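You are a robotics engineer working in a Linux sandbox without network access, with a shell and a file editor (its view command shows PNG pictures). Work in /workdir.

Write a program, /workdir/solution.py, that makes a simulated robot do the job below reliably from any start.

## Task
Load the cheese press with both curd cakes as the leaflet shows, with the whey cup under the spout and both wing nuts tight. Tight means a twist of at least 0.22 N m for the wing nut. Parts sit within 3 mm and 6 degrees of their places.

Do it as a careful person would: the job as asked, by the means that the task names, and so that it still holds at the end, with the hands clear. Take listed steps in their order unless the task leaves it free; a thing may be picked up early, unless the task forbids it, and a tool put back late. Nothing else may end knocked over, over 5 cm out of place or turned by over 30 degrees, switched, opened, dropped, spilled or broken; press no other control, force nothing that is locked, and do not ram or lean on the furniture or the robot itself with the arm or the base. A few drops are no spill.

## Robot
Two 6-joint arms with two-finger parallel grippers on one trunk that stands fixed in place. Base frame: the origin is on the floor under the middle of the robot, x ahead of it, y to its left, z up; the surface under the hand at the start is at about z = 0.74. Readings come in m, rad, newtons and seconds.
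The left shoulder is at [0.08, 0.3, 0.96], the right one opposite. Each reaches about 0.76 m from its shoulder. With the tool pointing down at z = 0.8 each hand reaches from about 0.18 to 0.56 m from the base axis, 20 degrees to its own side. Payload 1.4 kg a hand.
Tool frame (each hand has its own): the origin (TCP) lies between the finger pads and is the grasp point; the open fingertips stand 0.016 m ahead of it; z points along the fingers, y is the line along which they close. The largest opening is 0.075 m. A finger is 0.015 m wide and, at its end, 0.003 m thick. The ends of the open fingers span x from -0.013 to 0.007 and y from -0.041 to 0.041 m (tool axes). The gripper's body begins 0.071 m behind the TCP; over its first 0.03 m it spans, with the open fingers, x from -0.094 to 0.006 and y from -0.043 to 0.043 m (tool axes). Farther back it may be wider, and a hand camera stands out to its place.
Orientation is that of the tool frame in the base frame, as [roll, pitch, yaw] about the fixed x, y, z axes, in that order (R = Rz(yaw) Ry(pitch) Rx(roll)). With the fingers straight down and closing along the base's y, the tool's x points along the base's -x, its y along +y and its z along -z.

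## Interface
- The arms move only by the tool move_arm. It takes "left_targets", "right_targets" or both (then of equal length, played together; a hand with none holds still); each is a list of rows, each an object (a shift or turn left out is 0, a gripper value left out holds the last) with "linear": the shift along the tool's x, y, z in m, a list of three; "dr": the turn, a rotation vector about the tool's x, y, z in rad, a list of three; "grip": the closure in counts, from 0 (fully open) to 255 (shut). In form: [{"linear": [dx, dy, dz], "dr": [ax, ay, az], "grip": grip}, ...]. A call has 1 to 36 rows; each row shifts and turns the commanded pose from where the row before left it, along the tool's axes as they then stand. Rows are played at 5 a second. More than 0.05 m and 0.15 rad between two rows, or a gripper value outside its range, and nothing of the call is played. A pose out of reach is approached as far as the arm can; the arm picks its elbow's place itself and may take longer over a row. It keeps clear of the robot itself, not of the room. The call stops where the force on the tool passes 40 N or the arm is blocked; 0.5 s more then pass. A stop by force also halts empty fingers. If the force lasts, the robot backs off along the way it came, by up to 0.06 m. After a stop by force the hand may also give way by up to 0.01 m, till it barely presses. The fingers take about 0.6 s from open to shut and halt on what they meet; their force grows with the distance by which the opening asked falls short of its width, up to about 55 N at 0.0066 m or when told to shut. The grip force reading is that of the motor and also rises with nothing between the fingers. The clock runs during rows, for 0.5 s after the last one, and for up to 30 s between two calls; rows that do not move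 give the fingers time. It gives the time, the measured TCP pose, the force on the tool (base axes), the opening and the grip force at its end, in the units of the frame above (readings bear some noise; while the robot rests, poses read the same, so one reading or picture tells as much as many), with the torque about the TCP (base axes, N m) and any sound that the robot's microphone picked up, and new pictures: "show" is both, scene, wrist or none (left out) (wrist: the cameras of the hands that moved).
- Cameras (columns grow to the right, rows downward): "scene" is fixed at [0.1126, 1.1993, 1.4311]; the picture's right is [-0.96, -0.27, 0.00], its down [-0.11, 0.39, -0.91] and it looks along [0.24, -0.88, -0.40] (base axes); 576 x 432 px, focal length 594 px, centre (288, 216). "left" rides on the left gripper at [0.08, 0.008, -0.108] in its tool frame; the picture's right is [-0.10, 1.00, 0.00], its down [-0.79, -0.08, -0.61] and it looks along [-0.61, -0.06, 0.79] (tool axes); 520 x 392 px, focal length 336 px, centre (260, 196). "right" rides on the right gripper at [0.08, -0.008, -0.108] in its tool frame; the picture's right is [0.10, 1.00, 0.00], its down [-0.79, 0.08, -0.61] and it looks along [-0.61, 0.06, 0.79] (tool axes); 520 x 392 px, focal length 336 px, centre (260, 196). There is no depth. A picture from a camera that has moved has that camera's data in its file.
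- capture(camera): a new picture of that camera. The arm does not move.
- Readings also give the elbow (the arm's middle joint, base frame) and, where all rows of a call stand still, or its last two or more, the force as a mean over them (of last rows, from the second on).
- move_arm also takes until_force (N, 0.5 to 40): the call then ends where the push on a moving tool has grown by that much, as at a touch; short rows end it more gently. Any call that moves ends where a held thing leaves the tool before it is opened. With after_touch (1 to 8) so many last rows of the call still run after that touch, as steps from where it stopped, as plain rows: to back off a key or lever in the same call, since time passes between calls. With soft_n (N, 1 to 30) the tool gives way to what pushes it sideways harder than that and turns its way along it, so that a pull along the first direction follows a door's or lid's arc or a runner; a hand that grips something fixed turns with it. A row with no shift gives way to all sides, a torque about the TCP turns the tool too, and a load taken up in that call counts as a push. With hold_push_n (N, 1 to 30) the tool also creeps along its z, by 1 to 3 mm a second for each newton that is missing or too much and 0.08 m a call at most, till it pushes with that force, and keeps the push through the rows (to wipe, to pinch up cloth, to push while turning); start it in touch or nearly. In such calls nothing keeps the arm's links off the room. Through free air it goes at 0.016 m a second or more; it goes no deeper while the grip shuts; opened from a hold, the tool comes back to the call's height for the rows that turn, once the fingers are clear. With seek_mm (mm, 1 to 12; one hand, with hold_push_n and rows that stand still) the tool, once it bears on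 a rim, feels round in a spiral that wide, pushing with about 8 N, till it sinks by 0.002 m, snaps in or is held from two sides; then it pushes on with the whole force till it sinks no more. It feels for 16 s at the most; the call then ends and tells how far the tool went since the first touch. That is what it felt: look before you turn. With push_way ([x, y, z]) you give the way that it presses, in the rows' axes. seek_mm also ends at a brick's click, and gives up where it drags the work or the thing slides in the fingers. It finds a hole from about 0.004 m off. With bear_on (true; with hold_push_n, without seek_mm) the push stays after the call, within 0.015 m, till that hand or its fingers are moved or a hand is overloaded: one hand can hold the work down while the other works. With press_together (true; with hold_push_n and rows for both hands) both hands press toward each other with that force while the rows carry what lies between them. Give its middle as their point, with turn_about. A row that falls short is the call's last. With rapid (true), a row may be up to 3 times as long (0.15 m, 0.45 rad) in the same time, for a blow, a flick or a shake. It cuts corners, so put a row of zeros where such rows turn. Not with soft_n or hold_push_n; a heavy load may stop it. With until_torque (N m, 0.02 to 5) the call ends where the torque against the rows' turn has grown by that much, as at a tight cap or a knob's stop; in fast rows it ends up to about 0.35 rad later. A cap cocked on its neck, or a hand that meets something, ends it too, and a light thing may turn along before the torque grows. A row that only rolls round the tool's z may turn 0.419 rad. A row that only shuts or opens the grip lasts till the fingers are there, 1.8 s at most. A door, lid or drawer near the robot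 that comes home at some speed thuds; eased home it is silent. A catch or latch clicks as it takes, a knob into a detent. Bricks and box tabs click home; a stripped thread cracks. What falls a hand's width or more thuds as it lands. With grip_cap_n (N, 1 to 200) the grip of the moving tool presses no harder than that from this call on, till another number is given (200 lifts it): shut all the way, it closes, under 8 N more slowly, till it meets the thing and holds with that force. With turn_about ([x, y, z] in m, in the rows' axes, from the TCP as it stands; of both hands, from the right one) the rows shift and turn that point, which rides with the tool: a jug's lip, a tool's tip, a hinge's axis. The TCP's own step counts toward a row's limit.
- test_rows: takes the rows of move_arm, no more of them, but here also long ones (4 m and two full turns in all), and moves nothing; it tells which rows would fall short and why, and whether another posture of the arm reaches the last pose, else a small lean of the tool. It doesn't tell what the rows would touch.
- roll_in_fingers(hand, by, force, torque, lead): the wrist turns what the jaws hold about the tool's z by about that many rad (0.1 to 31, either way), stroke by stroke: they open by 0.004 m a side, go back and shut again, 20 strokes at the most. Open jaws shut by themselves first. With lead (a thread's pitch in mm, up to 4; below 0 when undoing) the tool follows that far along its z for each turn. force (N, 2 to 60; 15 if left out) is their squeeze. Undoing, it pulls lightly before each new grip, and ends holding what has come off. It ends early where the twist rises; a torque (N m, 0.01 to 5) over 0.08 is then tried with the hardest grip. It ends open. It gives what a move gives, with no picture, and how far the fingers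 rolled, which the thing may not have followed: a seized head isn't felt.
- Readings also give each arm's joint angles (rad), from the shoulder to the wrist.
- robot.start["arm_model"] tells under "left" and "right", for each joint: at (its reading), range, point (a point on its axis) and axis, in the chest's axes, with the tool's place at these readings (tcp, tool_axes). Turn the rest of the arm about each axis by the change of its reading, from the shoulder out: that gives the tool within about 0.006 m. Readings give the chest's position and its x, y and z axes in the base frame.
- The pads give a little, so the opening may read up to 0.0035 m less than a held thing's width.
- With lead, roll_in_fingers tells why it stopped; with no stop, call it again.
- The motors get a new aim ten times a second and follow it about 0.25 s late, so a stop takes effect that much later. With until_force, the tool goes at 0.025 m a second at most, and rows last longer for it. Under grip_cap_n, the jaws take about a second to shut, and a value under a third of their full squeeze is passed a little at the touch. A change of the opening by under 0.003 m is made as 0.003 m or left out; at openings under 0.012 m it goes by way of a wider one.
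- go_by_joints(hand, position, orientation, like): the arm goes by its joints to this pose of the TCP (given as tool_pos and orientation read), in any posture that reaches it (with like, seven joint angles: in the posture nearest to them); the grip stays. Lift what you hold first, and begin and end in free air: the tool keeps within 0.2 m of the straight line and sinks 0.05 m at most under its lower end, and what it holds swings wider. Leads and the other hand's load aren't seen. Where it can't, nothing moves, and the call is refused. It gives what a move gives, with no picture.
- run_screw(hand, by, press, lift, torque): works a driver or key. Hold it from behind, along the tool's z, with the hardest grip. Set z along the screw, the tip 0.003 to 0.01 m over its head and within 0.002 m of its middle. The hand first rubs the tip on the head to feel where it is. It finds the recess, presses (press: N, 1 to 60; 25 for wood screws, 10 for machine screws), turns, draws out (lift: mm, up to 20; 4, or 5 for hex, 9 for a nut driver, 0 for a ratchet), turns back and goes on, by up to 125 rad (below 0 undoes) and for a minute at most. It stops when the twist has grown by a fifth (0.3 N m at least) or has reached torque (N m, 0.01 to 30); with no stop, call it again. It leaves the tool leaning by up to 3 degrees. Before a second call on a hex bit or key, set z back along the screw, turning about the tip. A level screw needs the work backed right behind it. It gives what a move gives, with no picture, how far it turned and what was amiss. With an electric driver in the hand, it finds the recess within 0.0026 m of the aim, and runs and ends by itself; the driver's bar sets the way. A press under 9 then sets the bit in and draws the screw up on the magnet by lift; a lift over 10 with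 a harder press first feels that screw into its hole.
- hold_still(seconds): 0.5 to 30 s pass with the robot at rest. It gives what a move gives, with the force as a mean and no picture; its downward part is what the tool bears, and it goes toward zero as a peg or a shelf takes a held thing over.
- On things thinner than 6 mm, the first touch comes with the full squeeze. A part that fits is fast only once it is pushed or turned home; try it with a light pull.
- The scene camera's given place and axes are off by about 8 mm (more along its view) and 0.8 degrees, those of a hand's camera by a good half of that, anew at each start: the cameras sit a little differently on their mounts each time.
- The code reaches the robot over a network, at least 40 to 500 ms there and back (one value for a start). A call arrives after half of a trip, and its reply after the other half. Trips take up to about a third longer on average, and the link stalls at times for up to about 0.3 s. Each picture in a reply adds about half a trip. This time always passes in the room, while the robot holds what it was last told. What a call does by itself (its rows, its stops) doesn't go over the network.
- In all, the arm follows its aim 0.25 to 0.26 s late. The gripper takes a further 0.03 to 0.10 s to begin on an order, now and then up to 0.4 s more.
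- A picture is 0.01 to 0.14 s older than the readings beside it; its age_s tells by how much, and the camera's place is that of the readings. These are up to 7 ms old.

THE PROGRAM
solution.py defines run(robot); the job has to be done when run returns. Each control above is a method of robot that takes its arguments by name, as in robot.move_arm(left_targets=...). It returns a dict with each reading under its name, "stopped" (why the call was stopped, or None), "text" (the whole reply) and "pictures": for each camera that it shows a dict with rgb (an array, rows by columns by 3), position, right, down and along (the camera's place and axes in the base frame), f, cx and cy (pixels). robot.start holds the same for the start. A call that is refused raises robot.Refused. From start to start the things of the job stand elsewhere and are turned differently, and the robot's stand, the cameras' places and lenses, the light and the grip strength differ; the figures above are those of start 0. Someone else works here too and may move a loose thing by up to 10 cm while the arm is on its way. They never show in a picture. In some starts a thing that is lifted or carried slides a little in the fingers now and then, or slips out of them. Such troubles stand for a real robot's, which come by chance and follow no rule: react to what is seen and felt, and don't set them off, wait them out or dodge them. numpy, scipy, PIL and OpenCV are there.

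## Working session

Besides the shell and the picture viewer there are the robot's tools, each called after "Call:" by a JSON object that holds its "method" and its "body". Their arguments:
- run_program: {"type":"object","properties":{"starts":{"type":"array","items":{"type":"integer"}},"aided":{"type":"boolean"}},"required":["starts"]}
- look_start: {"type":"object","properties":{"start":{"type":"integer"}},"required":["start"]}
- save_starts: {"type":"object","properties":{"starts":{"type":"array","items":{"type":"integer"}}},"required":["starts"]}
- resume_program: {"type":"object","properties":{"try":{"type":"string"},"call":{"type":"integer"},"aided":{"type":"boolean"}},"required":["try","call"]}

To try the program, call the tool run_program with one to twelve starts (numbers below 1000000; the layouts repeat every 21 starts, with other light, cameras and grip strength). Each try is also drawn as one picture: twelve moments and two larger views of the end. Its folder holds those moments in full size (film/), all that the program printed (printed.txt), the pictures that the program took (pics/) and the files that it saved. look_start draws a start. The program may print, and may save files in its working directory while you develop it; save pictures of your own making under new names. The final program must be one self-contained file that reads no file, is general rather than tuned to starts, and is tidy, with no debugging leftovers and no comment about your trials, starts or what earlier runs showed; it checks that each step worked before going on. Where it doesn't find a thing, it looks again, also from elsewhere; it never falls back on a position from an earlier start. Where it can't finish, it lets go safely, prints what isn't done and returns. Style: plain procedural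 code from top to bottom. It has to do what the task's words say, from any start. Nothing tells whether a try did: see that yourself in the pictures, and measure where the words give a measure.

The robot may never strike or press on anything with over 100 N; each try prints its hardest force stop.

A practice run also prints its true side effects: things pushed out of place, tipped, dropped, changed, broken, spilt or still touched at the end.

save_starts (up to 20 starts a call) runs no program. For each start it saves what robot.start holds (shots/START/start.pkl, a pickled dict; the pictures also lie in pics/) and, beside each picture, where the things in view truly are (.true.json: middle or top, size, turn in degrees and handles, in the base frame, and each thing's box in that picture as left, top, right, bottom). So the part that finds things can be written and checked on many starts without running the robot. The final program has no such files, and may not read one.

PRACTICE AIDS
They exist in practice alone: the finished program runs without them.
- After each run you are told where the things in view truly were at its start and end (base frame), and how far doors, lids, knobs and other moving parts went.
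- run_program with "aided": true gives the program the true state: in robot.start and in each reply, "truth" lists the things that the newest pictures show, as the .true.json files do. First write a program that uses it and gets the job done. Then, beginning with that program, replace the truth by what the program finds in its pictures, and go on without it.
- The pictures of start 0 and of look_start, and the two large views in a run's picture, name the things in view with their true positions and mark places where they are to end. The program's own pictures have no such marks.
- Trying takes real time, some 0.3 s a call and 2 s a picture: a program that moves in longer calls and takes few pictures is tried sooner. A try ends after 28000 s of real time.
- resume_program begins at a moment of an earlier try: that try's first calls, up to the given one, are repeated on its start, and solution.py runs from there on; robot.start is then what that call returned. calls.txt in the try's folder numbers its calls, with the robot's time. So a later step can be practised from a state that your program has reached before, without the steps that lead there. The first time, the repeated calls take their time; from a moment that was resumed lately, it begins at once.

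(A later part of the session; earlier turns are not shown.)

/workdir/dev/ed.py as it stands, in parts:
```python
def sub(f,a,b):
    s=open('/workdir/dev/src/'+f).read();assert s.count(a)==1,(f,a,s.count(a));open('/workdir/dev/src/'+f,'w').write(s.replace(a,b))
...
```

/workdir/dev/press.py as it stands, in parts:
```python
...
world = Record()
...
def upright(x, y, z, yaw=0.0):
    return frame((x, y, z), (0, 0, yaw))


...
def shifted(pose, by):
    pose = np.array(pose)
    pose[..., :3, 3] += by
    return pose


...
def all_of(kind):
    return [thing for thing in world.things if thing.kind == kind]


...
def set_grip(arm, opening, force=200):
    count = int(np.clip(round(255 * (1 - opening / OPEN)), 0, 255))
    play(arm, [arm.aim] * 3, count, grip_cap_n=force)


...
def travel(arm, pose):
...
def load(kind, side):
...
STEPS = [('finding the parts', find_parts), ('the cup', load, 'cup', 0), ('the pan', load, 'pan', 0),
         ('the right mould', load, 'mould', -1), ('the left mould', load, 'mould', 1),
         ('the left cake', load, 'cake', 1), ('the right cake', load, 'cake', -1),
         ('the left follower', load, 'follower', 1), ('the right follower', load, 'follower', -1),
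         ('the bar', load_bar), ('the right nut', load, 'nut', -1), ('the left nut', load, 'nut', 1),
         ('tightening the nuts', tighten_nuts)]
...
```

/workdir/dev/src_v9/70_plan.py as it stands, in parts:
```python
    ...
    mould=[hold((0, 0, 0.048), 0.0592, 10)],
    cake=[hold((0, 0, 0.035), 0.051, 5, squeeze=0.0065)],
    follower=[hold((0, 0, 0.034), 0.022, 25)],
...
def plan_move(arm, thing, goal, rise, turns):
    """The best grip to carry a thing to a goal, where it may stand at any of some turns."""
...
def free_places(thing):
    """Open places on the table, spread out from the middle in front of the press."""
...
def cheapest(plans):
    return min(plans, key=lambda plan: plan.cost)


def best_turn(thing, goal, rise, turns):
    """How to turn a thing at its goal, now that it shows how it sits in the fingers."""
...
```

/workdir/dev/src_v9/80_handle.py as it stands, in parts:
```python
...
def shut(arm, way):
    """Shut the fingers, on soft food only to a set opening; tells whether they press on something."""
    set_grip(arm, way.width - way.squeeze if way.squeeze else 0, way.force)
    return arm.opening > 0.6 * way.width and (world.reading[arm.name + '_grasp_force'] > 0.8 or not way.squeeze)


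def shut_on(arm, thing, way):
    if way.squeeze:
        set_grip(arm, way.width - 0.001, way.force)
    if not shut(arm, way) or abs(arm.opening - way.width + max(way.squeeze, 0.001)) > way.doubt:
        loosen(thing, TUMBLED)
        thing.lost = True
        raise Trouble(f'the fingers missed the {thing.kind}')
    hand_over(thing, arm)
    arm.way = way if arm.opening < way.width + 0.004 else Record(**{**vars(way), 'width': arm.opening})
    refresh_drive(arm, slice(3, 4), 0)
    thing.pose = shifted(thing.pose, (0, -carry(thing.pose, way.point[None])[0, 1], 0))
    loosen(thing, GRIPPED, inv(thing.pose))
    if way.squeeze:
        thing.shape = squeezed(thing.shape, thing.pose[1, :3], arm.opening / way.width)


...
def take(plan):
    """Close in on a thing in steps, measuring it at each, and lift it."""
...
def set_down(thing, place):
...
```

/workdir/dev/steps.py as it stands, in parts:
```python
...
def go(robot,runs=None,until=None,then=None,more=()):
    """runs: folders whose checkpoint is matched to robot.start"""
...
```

Call:
{"method": "resume_program", "body": {"try": "042_start201", "call": 55, "aided": true}}

```text
start 201: the program ran to its end; ended at 2082 s after 1036 calls; force stops 0; side effects: none; picture: runs/044_start201/film.png
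truly, at the start (base frame, m): whey pan middle [0.592, 0.277, 0.749], turned -73.0 degrees; cheese mould middle [0.35, 0.266, 0.775], turned -94.0 degrees; curd cake middle [0.335, -0.125, 0.774], turned -58.0 degrees; wooden follower middle [0.538, -0.162, 0.767], turned -104.0 degrees; cheese mould middle [0.446, 0.267, 0.775], turned -114.0 degrees; curd cake middle [0.381, -0.196, 0.774], turned -58.0 degrees; wooden follower middle [0.547, -0.267, 0.767], turned -104.0 degrees; pressure bar middle [0.591, -0.398, 0.748], turned 0.0 degrees; whey cup middle [0.529, 0.465, 0.762], turned -106.0 degrees; wing nut middle [0.419, -0.484, 0.751], turned -65.0 degrees; wing nut middle [0.469, -0.472, 0.751], turned -107.0 degrees; curd board middle [0.358, -0.16, 0.746], turned -58.0 degrees; press leaflet middle [0.736, -0.125, 0.873], turned -99.0 degrees
truly, at the end (base frame, m): whey pan middle [0.592, 0.277, 0.749], turned -73.0 degrees; cheese mould middle [0.35, 0.266, 0.775], turned -94.0 degrees; curd cake middle [0.336, -0.088, 0.774], turned -56.0 degrees; wooden follower middle [0.538, -0.162, 0.767], turned -104.0 degrees; cheese mould middle [0.446, 0.267, 0.775], turned -114.0 degrees; curd cake middle [0.381, -0.195, 0.774], turned -58.0 degrees; wooden follower middle [0.547, -0.267, 0.767], turned -104.0 degrees; pressure bar middle [0.591, -0.398, 0.748], turned 0.0 degrees; whey cup middle [0.529, 0.465, 0.762], turned -106.0 degrees; wing nut middle [0.419, -0.484, 0.751], turned -65.0 degrees; wing nut middle [0.469, -0.472, 0.751], turned -107.0 degrees; curd board middle [0.358, -0.16, 0.746], turned -58.0 degrees; press leaflet middle [0.736, -0.125, 0.873], turned -99.0 degrees
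(0.071, 3) open [ 0.   0.   0.   0.  42.9 45.6 45.6] force [ 2.2  2.3  4.3 30.1 34.3 38.8 39.6] peak 39.1 stops 0.0
(0.071, 2) open [ 0.   0.   0.   0.  45.2 46.  47.5] force [ 0.1  1.4  2.6 26.5 30.3 30.4 39.5] peak 39.0 stops 0.0
(0.055, 3) open [ 0.   0.   0.   0.  42.9 45.2 45.2] force [ 0.   0.   3.  23.6 32.8 39.6 39.7] peak 39.3 stops 0.0
(0.055, 2) open [ 0.   0.   0.   0.  44.1 45.6 46. ] force [ 0.   0.   2.9 25.3 26.3 39.5 39.8] peak 39.1 stops 0.0
(0.055, 1) open [ 0.   0.   0.   0.  45.6 48.3 48.6] force [ 0.   0.   1.2 39.1 39.4 39.5 39.7] peak 39.7 stops 0.0
(0.051, 2) open [ 0.   0.   0.   0.  43.3 47.1 47.5] force [ 0.   0.1  4.1 14.3 19.8 38.9 39.3] peak 40.0 stops 0.0
(0.051, 1) open [ 0.   0.   0.   0.  46.7 47.5 47.9] force [ 0.   0.7  1.3 19.6 21.3 22.1 22.3] peak 22.5 stops 0.0
[45.6, 45.6, 43.3, 45.6, 45.2, 45.2, 43.3, 45.2, 45.6, 42.9, 42.9, 45.6, 45.2, 45.6, 45.2, 45.2, 41.4, 42.6, 42.9, 45.2, 45.2, 42.9, 45.2, 42.2, 42.9, 42.2, 42.2, 43.3, 42.6, 42.6, 42.9, 38.8, 0.0, 0.0, 0.0, 0.0, 0.0, 0.0, 0.0, 0.0, 0.0, 0.0, 0.0, 0.0, 0.0]
```

```bash
cd /workdir; python3 - <<'E'
import numpy as np
np.set_printoptions(linewidth=220,precision=1,suppress=True)
r=np.load('runs/044_start201/res.npy')
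modes=[(0.071,3),(0.071,2),(0.055,3),(0.055,2),(0.055,1),(0.051,2),(0.051,1)]
for m,v in zip(modes,r):
    v=v[:31]
    print(m);print(' o',v[:,0]);print(' f',v[:,1])
E
```

```text
(0.071, 3)
 o [45.6 45.6 43.3 45.6 45.2 45.2 43.3 45.2 45.6 42.9 42.9 45.6 45.2 45.6 45.2 45.2 41.4 42.6 42.9 45.2 45.2 42.9 45.2 42.2 42.9 42.2 42.2 43.3 42.6 42.6 42.9]
 f [2.8 2.7 3.9 2.8 2.5 2.4 4.4 2.9 2.4 4.8 5.5 2.5 2.6 2.3 2.9 2.6 5.4 5.9 4.7 2.2 2.3 4.7 2.5 5.4 3.8 4.3 4.7 3.6 3.9 4.5 3.3]
(0.071, 2)
 o [45.2 45.2 46.  45.2 45.6 46.  46.  46.  45.2 47.5 45.6 45.2 46.  45.2 46.  46.  45.2 45.2 45.2 46.7 46.7 45.6 46.7 42.2 42.6 42.6 42.6 44.1 41.4 41.8 41.8]
 f [3.2 3.2 2.4 2.2 2.5 2.3 2.5 2.5 2.2 0.9 2.6 3.  2.4 2.5 2.5 2.3 2.5 2.4 2.6 1.4 1.7 2.4 1.4 5.3 4.5 4.5 4.5 2.5 4.2 4.7 4.3]
(0.055, 3)
 o [45.2 45.2 44.8 44.8 44.5 44.8 44.8 44.8 45.2 45.2 45.2 45.2 44.8 42.9 44.5 44.8 44.8 44.8 45.2 44.5 44.5 44.5 44.5 41.4 41.8 41.8 42.2 39.9 41.  42.6 41.4]
 f [2.9 2.7 2.9 2.8 3.8 3.5 3.1 3.3 2.8 2.9 2.7 3.  3.  5.4 3.  3.6 2.8 3.  2.6 3.1 2.6 3.1 3.  5.4 5.6 5.2 5.5 6.8 5.  3.8 4.4]
(0.055, 2)
 o [44.5 45.6 45.2 44.1 44.1 44.1 43.7 46.  44.1 44.8 44.8 44.1 45.2 43.7 43.7 43.7 44.8 45.6 44.8 43.3 43.3 45.2 40.7 44.5 44.5 44.5 44.5 45.6 45.6 45.2 44.1]
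 f [3.2 2.3 2.9 4.  4.7 4.2 4.  2.5 4.  2.9 3.  3.6 2.7 4.4 4.1 4.  2.9 2.4 2.5 3.9 5.  2.8 7.2 2.3 2.4 2.5 1.9 2.  1.6 1.3 2.9]
(0.055, 1)
 o [48.3 47.9 48.6 48.3 48.3 48.3 47.9 44.5 48.3 48.3 48.3 48.3 48.6 47.9 47.9 47.9 47.9 47.9 44.5 46.  44.1 48.3 40.7 44.8 41.4 46.  45.6 43.7 43.7 45.6 45.6]
 f [1.1 0.4 0.1 0.5 0.7 0.7 0.9 3.2 0.4 1.1 0.6 1.  0.6 0.9 1.2 1.2 0.8 1.2 2.9 2.4 3.4 0.3 3.1 1.9 5.3 1.9 1.8 2.5 2.4 1.3 1.8]
(0.051, 2)
 o [42.6 47.1 45.6 44.1 47.1 43.3 47.1 46.7 47.5 42.9 43.7 45.2 46.7 47.1 47.1 47.1 42.9 47.1 43.3 43.3 42.9 43.3 42.6 41.  42.6 43.7 44.1 43.3 43.3 43.3 42.2]
 f [5.2 1.1 2.4 4.1 1.1 4.8 1.5 1.9 0.8 4.9 4.  2.  1.7 1.5 1.5 1.6 4.5 1.6 4.2 4.9 5.  4.8 4.3 5.6 4.1 2.9 2.9 3.  2.4 3.  2.8]
(0.051, 1)
 o [46.7 47.5 47.9 47.5 47.5 46.7 47.5 47.1 44.8 47.5 47.1 47.5 47.1 47.5 47.5 47.1 47.1 47.1 46.7 47.5 47.1 47.5 46.7 47.1 46.7 46.7 47.1 46.7 46.7 42.9 44.5]
 f [1.6 0.8 1.1 1.3 1.2 1.9 0.9 1.  3.2 1.1 1.7 0.8 1.7 1.6 1.4 0.8 1.1 0.9 1.5 1.4 1.1 1.1 0.7 0.7 0.9 0.8 1.1 0.8 1.  3.2 0.9]
```

```bash
cd /workdir; python3 - <<'E'
import sys; sys.path.insert(0,'dev')
from ed import *
sub('80_handle.py','''    """Shut the fingers, on soft food only to a set opening; tells whether they press on something."""
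    set_grip(arm, way.width - way.squeeze if way.squeeze else 0, way.force)
    return arm.opening > 0.6 * way.width and (world.reading[arm.name + '_grasp_force'] > 0.8 or not way.squeeze)
''','''    """Shut the fingers with the force that a hold allows; tells whether something stops them."""
    set_grip(arm, 0, way.force)
    return arm.opening > 0.6 * way.width
''')
sub('80_handle.py','''    if way.squeeze:
        set_grip(arm, way.width - 0.001, way.force)
''','')
sub('70_plan.py',"0.051, 5, squeeze=0.0065)","0.051, 2.5, squeeze=0.006)")
E
sh dev/build.sh
cat > solution.py <<'E'
import sys; sys.path.insert(0,'/workdir/dev')
from steps import *
def cake(k):
    thing=P.all_of('cake')[k]
    place=P.free_places(thing)[1]
    plan=P.cheapest([P.plan_move(arm,thing,place,0.02,P.ANY) for arm in world.arms])
    P.take(plan)
    P.travel(plan.arm,P.shifted(place,0.15*P.UP)@P.upright(0,0,0,P.best_turn(thing,place,0.02,P.ANY))@np.linalg.inv(thing.pose))
    P.set_down(thing,place@P.upright(0,0,0,P.best_turn(thing,place,0.02,P.ANY)))
def run(robot):
    P.STEPS[:]=[P.STEPS[0]]+[('c',cake,k%2) for k in range(5)]
    go(robot,[])
E
```

```text
(no output)
```

Call:
{"method": "run_program", "body": {"starts": [200,201,202,203,204,205,206,207], "aided": true}}

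```text
start 200: the program ran to its end; ended at 376 s after 158 calls; force stops 0; side effects: none; picture: runs/045_start200/film.png
truly, at the start (base frame, m): whey pan middle [0.574, 0.299, 0.749], turned -98.0 degrees; cheese mould middle [0.325, 0.207, 0.775], turned -101.0 degrees; curd cake middle [0.36, -0.122, 0.774], turned -72.0 degrees; wooden follower middle [0.622, -0.152, 0.767], turned -124.0 degrees; cheese mould middle [0.421, 0.257, 0.775], turned -77.0 degrees; curd cake middle [0.385, -0.202, 0.774], turned -72.0 degrees; wooden follower middle [0.525, -0.268, 0.767], turned -64.0 degrees; pressure bar middle [0.479, -0.384, 0.748], turned -5.0 degrees; whey cup middle [0.406, 0.395, 0.762], turned -98.0 degrees; wing nut middle [0.425, -0.47, 0.751], turned -75.0 degrees; wing nut middle [0.48, -0.482, 0.751], turned -114.0 degrees; curd board middle [0.373, -0.162, 0.746], turned -72.0 degrees
truly, at the end (base frame, m): whey pan middle [0.574, 0.299, 0.749], turned -98.0 degrees; cheese mould middle [0.325, 0.207, 0.775], turned -101.0 degrees; curd cake middle [0.398, 0.181, 0.762], turned -63.0 degrees; wooden follower middle [0.622, -0.152, 0.767], turned -124.0 degrees; cheese mould middle [0.421, 0.257, 0.775], turned -77.0 degrees; curd cake middle [0.339, 0.119, 0.762], turned 78.0 degrees; wooden follower middle [0.525, -0.268, 0.767], turned -64.0 degrees; pressure bar middle [0.479, -0.384, 0.748], turned -5.0 degrees; whey cup middle [0.406, 0.395, 0.762], turned -98.0 degrees; wing nut middle [0.425, -0.47, 0.751], turned -75.0 degrees; wing nut middle [0.48, -0.482, 0.751], turned -114.0 degrees; curd board middle [0.373, -0.162, 0.746], turned -72.0 degrees
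Mishap: the cake is not where it was.
[157 t=370 w=423] ALL DONE

start 201: the program ran to its end; ended at 316 s after 151 calls; force stops 0; side effects: none; picture: runs/045_start201/film.png
truly, at the start (base frame, m): whey pan middle [0.592, 0.277, 0.749], turned -73.0 degrees; cheese mould middle [0.35, 0.266, 0.775], turned -94.0 degrees; curd cake middle [0.335, -0.125, 0.774], turned -58.0 degrees; wooden follower middle [0.538, -0.162, 0.767], turned -104.0 degrees; cheese mould middle [0.446, 0.267, 0.775], turned -114.0 degrees; curd cake middle [0.381, -0.196, 0.774], turned -58.0 degrees; wooden follower middle [0.547, -0.267, 0.767], turned -104.0 degrees; pressure bar middle [0.591, -0.398, 0.748], turned 0.0 degrees; whey cup middle [0.529, 0.465, 0.762], turned -106.0 degrees; wing nut middle [0.419, -0.484, 0.751], turned -65.0 degrees; wing nut middle [0.469, -0.472, 0.751], turned -107.0 degrees; curd board middle [0.358, -0.16, 0.746], turned -58.0 degrees; press leaflet middle [0.736, -0.125, 0.873], turned -99.0 degrees
truly, at the end (base frame, m): whey pan middle [0.592, 0.277, 0.749], turned -73.0 degrees; cheese mould middle [0.35, 0.266, 0.775], turned -94.0 degrees; curd cake middle [0.305, 0.119, 0.762], turned -89.0 degrees; wooden follower middle [0.538, -0.162, 0.767], turned -104.0 degrees; cheese mould middle [0.446, 0.267, 0.775], turned -114.0 degrees; curd cake middle [0.366, 0.179, 0.762], turned 52.0 degrees; wooden follower middle [0.547, -0.267, 0.767], turned -104.0 degrees; pressure bar middle [0.591, -0.398, 0.748], turned 0.0 degrees; whey cup middle [0.529, 0.465, 0.762], turned -106.0 degrees; wing nut middle [0.419, -0.484, 0.751], turned -65.0 degrees; wing nut middle [0.469, -0.472, 0.751], turned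 -107.0 degrees; curd board middle [0.358, -0.16, 0.746], turned -58.0 degrees; press leaflet middle [0.736, -0.125, 0.873], turned -99.0 degrees
[150 t=310 w=379] ALL DONE

start 202: the program ran to its end; ended at 381 s after 148 calls; force stops 0; side effects: none; picture: runs/045_start202/film.png
truly, at the start (base frame, m): whey pan middle [0.656, 0.293, 0.749], turned -103.0 degrees; cheese mould middle [0.352, 0.222, 0.775], turned -67.0 degrees; curd cake middle [0.377, -0.18, 0.774], turned -113.0 degrees; wooden follower middle [0.543, -0.188, 0.767], turned -103.0 degrees; cheese mould middle [0.487, 0.24, 0.775], turned -62.0 degrees; curd cake middle [0.345, -0.257, 0.774], turned -113.0 degrees; wooden follower middle [0.601, -0.285, 0.767], turned -63.0 degrees; pressure bar middle [0.51, -0.392, 0.748], turned -8.0 degrees; whey cup middle [0.515, 0.479, 0.762], turned -89.0 degrees; wing nut middle [0.368, -0.5, 0.751], turned -106.0 degrees; wing nut middle [0.543, -0.482, 0.751], turned -53.0 degrees; curd board middle [0.361, -0.219, 0.746], turned -113.0 degrees; press leaflet middle [0.764, -0.045, 0.873], turned -86.0 degrees
truly, at the end (base frame, m): whey pan middle [0.656, 0.293, 0.749], turned -103.0 degrees; cheese mould middle [0.352, 0.222, 0.775], turned -67.0 degrees; curd cake middle [0.306, 0.119, 0.762], turned -123.0 degrees; wooden follower middle [0.543, -0.188, 0.767], turned -103.0 degrees; cheese mould middle [0.487, 0.24, 0.775], turned -62.0 degrees; curd cake middle [0.493, -0.281, 0.766], turned -135.0 degrees; wooden follower middle [0.601, -0.285, 0.767], turned -63.0 degrees; pressure bar middle [0.51, -0.392, 0.748], turned -8.0 degrees; whey cup middle [0.515, 0.479, 0.762], turned -89.0 degrees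; wing nut middle [0.368, -0.5, 0.751], turned -106.0 degrees; wing nut middle [0.543, -0.482, 0.751], turned -53.0 degrees; curd board middle [0.361, -0.219, 0.746], turned -113.0 degrees
Mishap: the right arm stopped in row 7 (right hand): the held thing left the tool; the commanded pose is now the measured one.
Mishap: the right arm stopped in row 8 (right hand): the held thing left the tool; the commanded pose is now the measured one.
Mishap: there is no way to take the cake.
Mishap: there is no way to take the cake.
Mishap: there is no way to take the cake.
Mishap: there is no way to take the cake.
Mishap: there is no way to take the cake.
Mishap: there is no way to take the cake.
Mishap: there is no way to take the cake.
Mishap: there is no way to take the cake.
Mishap: there is no way to take the cake.
Mishap: there is no way to take the cake.
Mishap: there is no way to take the cake.
Mishap: there is no way to take the cake.
Mishap: there is no way to take the cake.
[147 t=376 w=542] NOT DONE c

start 203: the program ran to its end; ended at 322 s after 161 calls; force stops 0; side effects: none; picture: runs/045_start203/film.png
truly, at the start (base frame, m): whey pan middle [0.63, 0.269, 0.749], turned -71.0 degrees; cheese mould middle [0.49, 0.312, 0.775], turned -107.0 degrees; curd cake middle [0.42, -0.209, 0.774], turned -80.0 degrees; wooden follower middle [0.677, -0.227, 0.767], turned -97.0 degrees; cheese mould middle [0.475, 0.188, 0.775], turned -98.0 degrees; curd cake middle [0.434, -0.292, 0.774], turned -80.0 degrees; wooden follower middle [0.543, -0.3, 0.767], turned -84.0 degrees; pressure bar middle [0.57, -0.392, 0.748], turned 5.0 degrees; whey cup middle [0.459, 0.396, 0.762], turned -71.0 degrees; wing nut middle [0.367, -0.471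, 0.751], turned -54.0 degrees; wing nut middle [0.465, -0.469, 0.751], turned -52.0 degrees; curd board middle [0.427, -0.25, 0.746], turned -80.0 degrees
truly, at the end (base frame, m): whey pan middle [0.63, 0.269, 0.749], turned -71.0 degrees; cheese mould middle [0.49, 0.312, 0.775], turned -107.0 degrees; curd cake middle [0.383, 0.088, 0.762], turned 10.0 degrees; wooden follower middle [0.677, -0.227, 0.767], turned -97.0 degrees; cheese mould middle [0.475, 0.188, 0.775], turned -98.0 degrees; curd cake middle [0.381, -0.088, 0.762], turned -52.0 degrees; wooden follower middle [0.543, -0.3, 0.767], turned -84.0 degrees; pressure bar middle [0.57, -0.392, 0.748], turned 5.0 degrees; whey cup middle [0.459, 0.396, 0.762], turned -71.0 degrees; wing nut middle [0.465, -0.469, 0.751], turned -52.0 degrees; curd board middle [0.427, -0.25, 0.746], turned -80.0 degrees
[160 t=318 w=378] ALL DONE

start 204: the program ran to its end; ended at 304 s after 151 calls; force stops 0; side effects: none; picture: runs/045_start204/film.png
truly, at the start (base frame, m): whey pan middle [0.568, 0.263, 0.749], turned -80.0 degrees; cheese mould middle [0.386, 0.345, 0.775], turned -116.0 degrees; curd cake middle [0.366, -0.144, 0.774], turned -94.0 degrees; wooden follower middle [0.489, -0.173, 0.767], turned -53.0 degrees; cheese mould middle [0.428, 0.226, 0.775], turned -118.0 degrees; curd cake middle [0.36, -0.228, 0.774], turned -94.0 degrees; wooden follower middle [0.486, -0.269, 0.767], turned -66.0 degrees; pressure bar middle [0.588, -0.399, 0.748], turned 2.0 degrees; whey cup middle [0.528, 0.456, 0.762], turned -116.0 degrees; wing nut middle [0.424, -0.474, 0.751], turned -52.0 degrees; wing nut middle [0.609, -0.507, 0.751], turned -87.0 degrees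; curd board middle [0.363, -0.186, 0.746], turned -94.0 degrees
truly, at the end (base frame, m): whey pan middle [0.568, 0.263, 0.749], turned -80.0 degrees; cheese mould middle [0.386, 0.345, 0.775], turned -116.0 degrees; curd cake middle [0.311, 0.242, 0.762], turned -118.0 degrees; wooden follower middle [0.489, -0.173, 0.767], turned -53.0 degrees; cheese mould middle [0.428, 0.226, 0.775], turned -118.0 degrees; curd cake middle [0.314, 0.121, 0.762], turned -106.0 degrees; wooden follower middle [0.486, -0.269, 0.767], turned -66.0 degrees; pressure bar middle [0.588, -0.399, 0.748], turned 2.0 degrees; whey cup middle [0.528, 0.456, 0.762], turned -116.0 degrees; wing nut middle [0.424, -0.474, 0.751], turned -52.0 degrees; wing nut middle [0.609, -0.507, 0.751], turned -87.0 degrees; curd board middle [0.363, -0.186, 0.746], turned -94.0 degrees
[150 t=299 w=368] ALL DONE

start 205: the program ran to its end; ended at 364 s after 174 calls; force stops 0; side effects: none; picture: runs/045_start205/film.png
truly, at the start (base frame, m): whey pan middle [0.566, 0.279, 0.749], turned -83.0 degrees; cheese mould middle [0.401, 0.34, 0.775], turned -74.0 degrees; curd cake middle [0.445, -0.23, 0.774], turned -93.0 degrees; wooden follower middle [0.633, -0.238, 0.767], turned -91.0 degrees; cheese mould middle [0.392, 0.229, 0.775], turned -78.0 degrees; curd cake middle [0.44, -0.314, 0.774], turned -93.0 degrees; wooden follower middle [0.556, -0.195, 0.767], turned -109.0 degrees; pressure bar middle [0.532, -0.395, 0.748], turned 0.0 degrees; whey cup middle [0.518, 0.462, 0.762], turned -122.0 degrees; wing nut middle [0.317, -0.375, 0.751], turned -56.0 degrees; wing nut middle [0.609, -0.457, 0.751], turned -74.0 degrees; curd board middle [0.442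, -0.272, 0.746], turned -93.0 degrees
truly, at the end (base frame, m): whey pan middle [0.566, 0.279, 0.749], turned -83.0 degrees; cheese mould middle [0.401, 0.34, 0.775], turned -74.0 degrees; curd cake middle [0.311, 0.124, 0.762], turned -78.0 degrees; wooden follower middle [0.633, -0.238, 0.767], turned -91.0 degrees; cheese mould middle [0.392, 0.229, 0.775], turned -78.0 degrees; curd cake middle [0.312, -0.114, 0.762], turned -27.0 degrees; wooden follower middle [0.556, -0.195, 0.767], turned -109.0 degrees; pressure bar middle [0.532, -0.395, 0.748], turned 0.0 degrees; wing nut middle [0.317, -0.375, 0.751], turned -56.0 degrees; wing nut middle [0.609, -0.457, 0.751], turned -74.0 degrees; curd board middle [0.442, -0.272, 0.746], turned -93.0 degrees
Mishap: the right arm stopped in row 6 (right hand): the held thing left the tool; the commanded pose is now the measured one.
[173 t=358 w=425] ALL DONE

start 206: the program ran to its end; ended at 401 s after 198 calls; force stops 0; side effects: none; picture: runs/045_start206/film.png
truly, at the start (base frame, m): whey pan middle [0.563, 0.232, 0.749], turned -103.0 degrees; cheese mould middle [0.325, 0.234, 0.775], turned -106.0 degrees; curd cake middle [0.352, -0.133, 0.774], turned -60.0 degrees; wooden follower middle [0.605, -0.237, 0.767], turned -89.0 degrees; cheese mould middle [0.425, 0.226, 0.775], turned -119.0 degrees; curd cake middle [0.394, -0.206, 0.774], turned -60.0 degrees; wooden follower middle [0.517, -0.222, 0.767], turned -88.0 degrees; pressure bar middle [0.591, -0.39, 0.748], turned -3.0 degrees; whey cup middle [0.357, 0.328, 0.762], turned -70.0 degrees; wing nut middle [0.405, -0.449, 0.751], turned -62.0 degrees; wing nut middle [0.491, -0.469, 0.751], turned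 -119.0 degrees; curd board middle [0.373, -0.169, 0.746], turned -60.0 degrees
truly, at the end (base frame, m): whey pan middle [0.563, 0.232, 0.749], turned -103.0 degrees; cheese mould middle [0.325, 0.234, 0.775], turned -106.0 degrees; curd cake middle [0.301, -0.268, 0.762], turned -58.0 degrees; wooden follower middle [0.605, -0.237, 0.767], turned -89.0 degrees; cheese mould middle [0.425, 0.226, 0.775], turned -119.0 degrees; curd cake middle [0.329, 0.122, 0.762], turned 39.0 degrees; wooden follower middle [0.517, -0.222, 0.767], turned -88.0 degrees; pressure bar middle [0.591, -0.39, 0.748], turned -3.0 degrees; whey cup middle [0.357, 0.328, 0.762], turned -70.0 degrees; wing nut middle [0.405, -0.449, 0.751], turned -62.0 degrees; wing nut middle [0.491, -0.469, 0.751], turned -119.0 degrees; curd board middle [0.373, -0.169, 0.746], turned -60.0 degrees
[197 t=395 w=445] ALL DONE

start 207: the program ran to its end; ended at 298 s after 149 calls; force stops 0; side effects: none; picture: runs/045_start207/film.png
truly, at the start (base frame, m): whey pan middle [0.562, 0.335, 0.749], turned -96.0 degrees; cheese mould middle [0.419, 0.346, 0.775], turned -83.0 degrees; curd cake middle [0.365, -0.124, 0.774], turned -92.0 degrees; wooden follower middle [0.597, -0.17, 0.767], turned -107.0 degrees; cheese mould middle [0.358, 0.24, 0.775], turned -70.0 degrees; curd cake middle [0.362, -0.208, 0.774], turned -92.0 degrees; wooden follower middle [0.502, -0.185, 0.767], turned -83.0 degrees; pressure bar middle [0.544, -0.33, 0.748], turned -4.0 degrees; whey cup middle [0.485, 0.521, 0.762], turned -92.0 degrees; wing nut middle [0.37, -0.314, 0.751], turned -78.0 degrees; wing nut middle [0.525, -0.424, 0.751], turned -117.0 degrees; curd board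 middle [0.363, -0.166, 0.746], turned -92.0 degrees; press leaflet middle [0.798, 0.176, 0.873], turned -76.0 degrees
truly, at the end (base frame, m): whey pan middle [0.562, 0.335, 0.749], turned -96.0 degrees; cheese mould middle [0.419, 0.346, 0.775], turned -83.0 degrees; curd cake middle [0.304, 0.33, 0.762], turned -104.0 degrees; wooden follower middle [0.597, -0.17, 0.767], turned -107.0 degrees; cheese mould middle [0.358, 0.24, 0.775], turned -70.0 degrees; curd cake middle [0.331, 0.12, 0.762], turned -105.0 degrees; wooden follower middle [0.502, -0.185, 0.767], turned -83.0 degrees; pressure bar middle [0.544, -0.33, 0.748], turned -4.0 degrees; whey cup middle [0.485, 0.521, 0.762], turned -92.0 degrees; wing nut middle [0.37, -0.314, 0.751], turned -78.0 degrees; wing nut middle [0.525, -0.424, 0.751], turned -117.0 degrees; curd board middle [0.363, -0.166, 0.746], turned -92.0 degrees
[148 t=293 w=366] ALL DONE
```

```bash
cd /workdir; grep -h -E "grip \(0, 2.5" runs/045_*/trace.txt | awk '{printf "%s/%s ", $8,$9}'; echo; for s in 202 205; do echo == $s; grep -v -E "settle|  look " runs/045_start$s/trace.txt | sed -n '/CHECKPOINT 00/,$p' | cut -c1-200 | grep -B6 -A22 -m1 "left the tool" ; done; grep -v -E "settle|  look " runs/045_start202/trace.txt | cut -c1-200 | grep -B14 -A6 -m1 "no way"
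```

```text
0.0456/2.4 0.0454/3.2 0.0458/2.8 0.0454/2.8 0.0462/2.2 0.0433/5.4 0.046/2.9 0.0456/2.5 0.0456/3.3 0.0452/2.7 0.0455/2.9 0.047/1.8 0.0033/0.1 0.0451/2.9 0.0/0.1 0.0456/2.3 0.0463/1.9 0.0451/2.8 0.0456/2.5 0.0458/2.3 0.0456/2.6 0.0462/2.3 0.0456/3.3 0.0454/3.4 0.047/1.6 0.0464/2.8 0.0452/3.0 0.046/2.5 0.0456/3.0 0.0468/2.1 0.0/4.2 0.0464/2.3 0.0466/2.7 0.0454/2.7 0.0466/1.8 0.0469/1.6 0.0453/3.1 0.0455/2.6 0.0464/2.4 0.046/2.4 0.0455/2.2 0.0429/6.3 
== 202
[68 t=138 w=192] CHECKPOINT 01
[68 t=138 w=194]  TAKE cake r 0.9 w51 l45 h70 cake est [ 337.3 -256.7  774.5] yaw -0.2 tilt 0.0 | true [ 345. -257.  774.] yaw -113.0 tilt 0
[69 t=142 w=196]  grip (0.071,) -> 0.0707 0.0
[75 t=153 w=207]  LOOSEN cake
[77 t=158 w=212]  grip (0, 2.5) -> 0.047 1.8
[79 t=160 w=215]  TAKEN cake est [ 337.  -256.9  800. ] yaw -2.0 tilt 0.4 | true [ 345. -257.  799.] yaw -113.0 tilt 0
[80 t=164 w=219]  TROUBLE the right arm stopped in row 7 (right hand): the held thing left the tool; the commanded pose is now the measured one < insist travel follow play
[81 t=165 w=220]  grip (0, 2.5) -> 0.0033 0.1
[82 t=167 w=221]  grip (0.075,) -> 0.0744 0.0
[84 t=170 w=225]  search cake [(0.83, 0.59, [378, -210]), (0.82, 0.27, [378, -210]), (0.21, 0.05, [591, -151]), (0.07, 0.01, [618, -144])]
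[84 t=170 w=226]  search cake [(0.22, 0.05, [611, -146]), (0.22, 0.04, [607, -133]), (0.12, 0.04, [635, -90]), (0.2, 0.04, [624, -90])]
[84 t=170 w=226]  FOUND cake est [ 378.6 -210.2  774.5] yaw -0.0 tilt 0.0 | true [ 385. -210.  774.] yaw -112.0 tilt 0
[84 t=170 w=227]  TAKE cake r 0.6 w51 l25 h-40 cake est [ 378.6 -210.2  774.5] yaw -0.0 tilt 0.0 | true [ 385. -210.  774.] yaw -112.0 tilt 0
[85 t=174 w=229]  grip (0.071,) -> 0.0707 0.1
[96 t=194 w=247]  grip (0, 2.5) -> 0.0451 2.9
[98 t=196 w=250]  TAKEN cake est [ 379.3 -209.7  799.8] yaw -1.1 tilt 0.3 | true [ 386. -210.  799.] yaw -112.0 tilt 0
[99 t=200 w=254]  TROUBLE the right arm stopped in row 8 (right hand): the held thing left the tool; the commanded pose is now the measured one < insist travel follow play
[100 t=201 w=255]  grip (0, 2.5) -> 0.0 0.1
[101 t=202 w=256]  grip (0.075,) -> 0.0747 0.0
[103 t=205 w=260]  search cake [(0.37, 0.17, [455, -213]), (0.33, 0.11, [452, -213]), (0.17, 0.07, [625, -240]), (0.25, 0.06, [592, -147])]
[103 t=205 w=260]  search cake [(0.37, 0.18, [466, -210]), (0.34, 0.11, [462, -210]), (0.36, 0.07, [469, -204]), (0.22, 0.05, [606, -140])]
[105 t=209 w=265]  search cake [(0.36, 0.17, [452, -212]), (0.29, 0.07, [450, -212]), (0.25, 0.06, [647, -236]), (0.14, 0.05, [633, -235])]
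[105 t=209 w=266]  search cake [(0.4, 0.2, [466, -211]), (0.35, 0.09, [460, -209]), (0.29, 0.09, [461, -211]), (0.18, 0.05, [636, -97])]
[107 t=216 w=273]  search cake [(0.48, 0.17, [458, -204]), (0.43, 0.12, [459, -204]), (0.32, 0.07, [586, -149]), (0.11, 0.03, [615, -102])]
[107 t=216 w=273]  search cake [(0.51, 0.25, [468, -207]), (0.49, 0.12, [466, -206]), (0.24, 0.06, [603, -140]), (0.14, 0.05, [645, -230])]
[107 t=216 w=274]  search cake [(0.48, 0.17, [458, -204]), (0.43, 0.12, [459, -204]), (0.32, 0.07, [586, -149]), (0.11, 0.03, [615, -102])]
[107 t=216 w=275]  search cake [(0.51, 0.25, [468, -207]), (0.49, 0.12, [466, -206]), (0.24, 0.06, [603, -140]), (0.14, 0.05, [645, -230])]
[107 t=216 w=318]  FALLEN 3 views [(72, [467, -206, 764], 90), (72, [467, -206, 764], 90), (72, [467, -206, 763], 90), (72, [467, -206, 764], 90)]
[111 t=254 w=348]  CONFIRM False cake est [ 425.5 -230.2  762.5] yaw 34.9 tilt 0.0 | true [ 493. -281.  766.] yaw -135.0 tilt 90
== 205
[134 t=277 w=345]  SETDOWN cake est [301.9 119.3 762.7] yaw 9.7 tilt 0.1 | true [311. 124. 762.] yaw -78.0 tilt 0
[134 t=277 w=345] CHECKPOINT 04
[134 t=277 w=348]  TAKE cake r 0.7 w51 l20 h100 cake est [ 301.1 -119.6  762.5] yaw 60.0 tilt 0.3 | true [ 311. -115.  762.] yaw -33.0 tilt 0
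[136 t=286 w=354]  grip (0.071,) -> 0.0712 0.0
[146 t=306 w=372]  grip (0, 2.5) -> 0.0468 2.1
[148 t=308 w=375]  TAKEN cake est [ 300.6 -120.3  787.6] yaw 60.0 tilt 0.9 | true [ 310. -115.  787.] yaw -32.0 tilt 0
[149 t=312 w=378]  TROUBLE the right arm stopped in row 6 (right hand): the held thing left the tool; the commanded pose is now the measured one < insist travel follow play
[150 t=313 w=379]  grip (0, 2.5) -> 0.0 4.2
[151 t=315 w=380]  grip (0.075,) -> 0.0752 0.0
[153 t=319 w=385]  search cake [(0.54, 0.35, [306, -113]), (0.47, 0.19, [305, -114]), (0.54, 0.1, [306, -114]), (0.52, 0.08, [305, -112])]
[153 t=319 w=385]  search cake [(0.81, 0.55, [313, -108]), (0.79, 0.32, [312, -109]), (0.81, 0.15, [312, -108]), (0.81, 0.15, [312, -108])]
[153 t=319 w=385]  FOUND cake est [ 312.6 -108.   762.5] yaw 60.4 tilt 0.0 | true [ 323. -103.  762.] yaw -29.0 tilt 0
[153 t=319 w=387]  TAKE cake r 0.7 w51 l20 h100 cake est [ 312.6 -108.   762.5] yaw 60.4 tilt 0.0 | true [ 323. -103.  762.] yaw -29.0 tilt 0
[154 t=324 w=389]  grip (0.071,) -> 0.0712 0.1
[163 t=341 w=405]  grip (0, 2.5) -> 0.0464 2.3
[165 t=343 w=408]  TAKEN cake est [ 312.2 -107.9  786.8] yaw 59.2 tilt 0.4 | true [ 323. -103.  787.] yaw -29.0 tilt 0
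[171 t=355 w=422]  grip (0.061,) -> 0.0604 0.0
[173 t=358 w=425]  SETDOWN cake est [ 301.6 -118.8  762.5] yaw 59.9 tilt 0.1 | true [ 312. -114.  762.] yaw -27.0 tilt 0
[173 t=358 w=425] CHECKPOINT 05
[173 t=358 w=425] ALL DONE
[174 t=364 w=429]  END cpu 48 MB 340
[113 t=271 w=375]  search cake [(0.39, 0.14, [745, -175]), (0.34, 0.13, [743, -149]), (0.25, 0.08, [745, -157]), (0.26, 0.07, [747, -243])]
[113 t=271 w=376]  search cake [(0.32, 0.08, [659, -27]), (0.32, 0.07, [744, -175]), (0.22, 0.05, [666, -227]), (0.16, 0.04, [654, -227])]
[115 t=276 w=381]  search cake [(0.43, 0.16, [745, -178]), (0.31, 0.12, [743, -151]), (0.26, 0.07, [705, 7]), (0.25, 0.07, [747, -246])]
[115 t=276 w=382]  search cake [(0.33, 0.09, [758, -148]), (0.31, 0.07, [661, -30]), (0.31, 0.07, [761, -169]), (0.23, 0.06, [649, -40])]
[117 t=282 w=388]  search cake [(0.45, 0.17, [739, -153]), (0.36, 0.11, [740, -177]), (0.22, 0.08, [745, -173]), (0.23, 0.07, [753, -196])]
[117 t=282 w=389]  search cake [(0.44, 0.12, [758, -176]), (0.38, 0.11, [756, -170]), (0.31, 0.1, [755, -148]), (0.28, 0.07, [658, -30])]
[119 t=291 w=397]  search cake [(0.37, 0.13, [745, -178]), (0.26, 0.1, [744, -152]), (0.26, 0.09, [747, -160]), (0.25, 0.07, [747, -246])]
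[119 t=291 w=398]  search cake [(0.41, 0.1, [488, -286]), (0.33, 0.1, [758, -148]), (0.31, 0.08, [660, -31]), (0.27, 0.07, [646, -43])]
[119 t=291 w=399]  search cake [(0.37, 0.13, [745, -178]), (0.26, 0.1, [744, -152]), (0.26, 0.09, [747, -160]), (0.25, 0.07, [747, -246])]
[119 t=291 w=400]  search cake [(0.41, 0.1, [488, -286]), (0.33, 0.1, [758, -148]), (0.31, 0.08, [660, -31]), (0.27, 0.07, [646, -43])]
[119 t=291 w=453]  FALLEN 9 views [(67, [486, -284, 767], 91), (67, [486, -284, 766], 90), (59, [486, -285, 765], 89), (58, [486, -284, 767], 90)]
[123 t=329 w=480]  CONFIRM True cake est [ 485.4 -282.2  767. ] yaw 44.6 tilt 90.3 | true [ 493. -281.  766.] yaw -135.0 tilt 90
[123 t=329 w=480]  FOUND cake est [ 485.4 -282.2  767. ] yaw 44.6 tilt 90.3 | true [ 493. -281.  766.] yaw -135.0 tilt 90
[123 t=329 w=482]  TAKE NONE cake est [ 485.4 -282.2  767. ] yaw 44.6 tilt 90.3 | true [ 493. -281.  766.] yaw -135.0 tilt 90
[123 t=329 w=482]  TROUBLE there is no way to take the cake < insist take
[125 t=333 w=485]  search cake [(0.35, 0.2, [477, -284]), (0.29, 0.11, [474, -284]), (0.29, 0.06, [472, -285]), (0.13, 0.05, [633, -240])]
[125 t=333 w=486]  search cake [(0.4, 0.22, [485, -286]), (0.3, 0.12, [483, -285]), (0.4, 0.1, [486, -285]), (0.18, 0.06, [656, -231])]
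[125 t=333 w=486]  FOUND cake est [ 485.4 -282.1  767.1] yaw 44.6 tilt 90.3 | true [ 493. -281.  766.] yaw -135.0 tilt 90
[125 t=333 w=487]  TAKE NONE cake est [ 485.4 -282.1  767.1] yaw 44.6 tilt 90.3 | true [ 493. -281.  766.] yaw -135.0 tilt 90
[125 t=333 w=487]  TROUBLE there is no way to take the cake < insist take
[127 t=337 w=490]  search cake [(0.38, 0.21, [479, -283]), (0.32, 0.12, [477, -282]), (0.25, 0.05, [473, -285]), (0.13, 0.05, [630, -240])]
```

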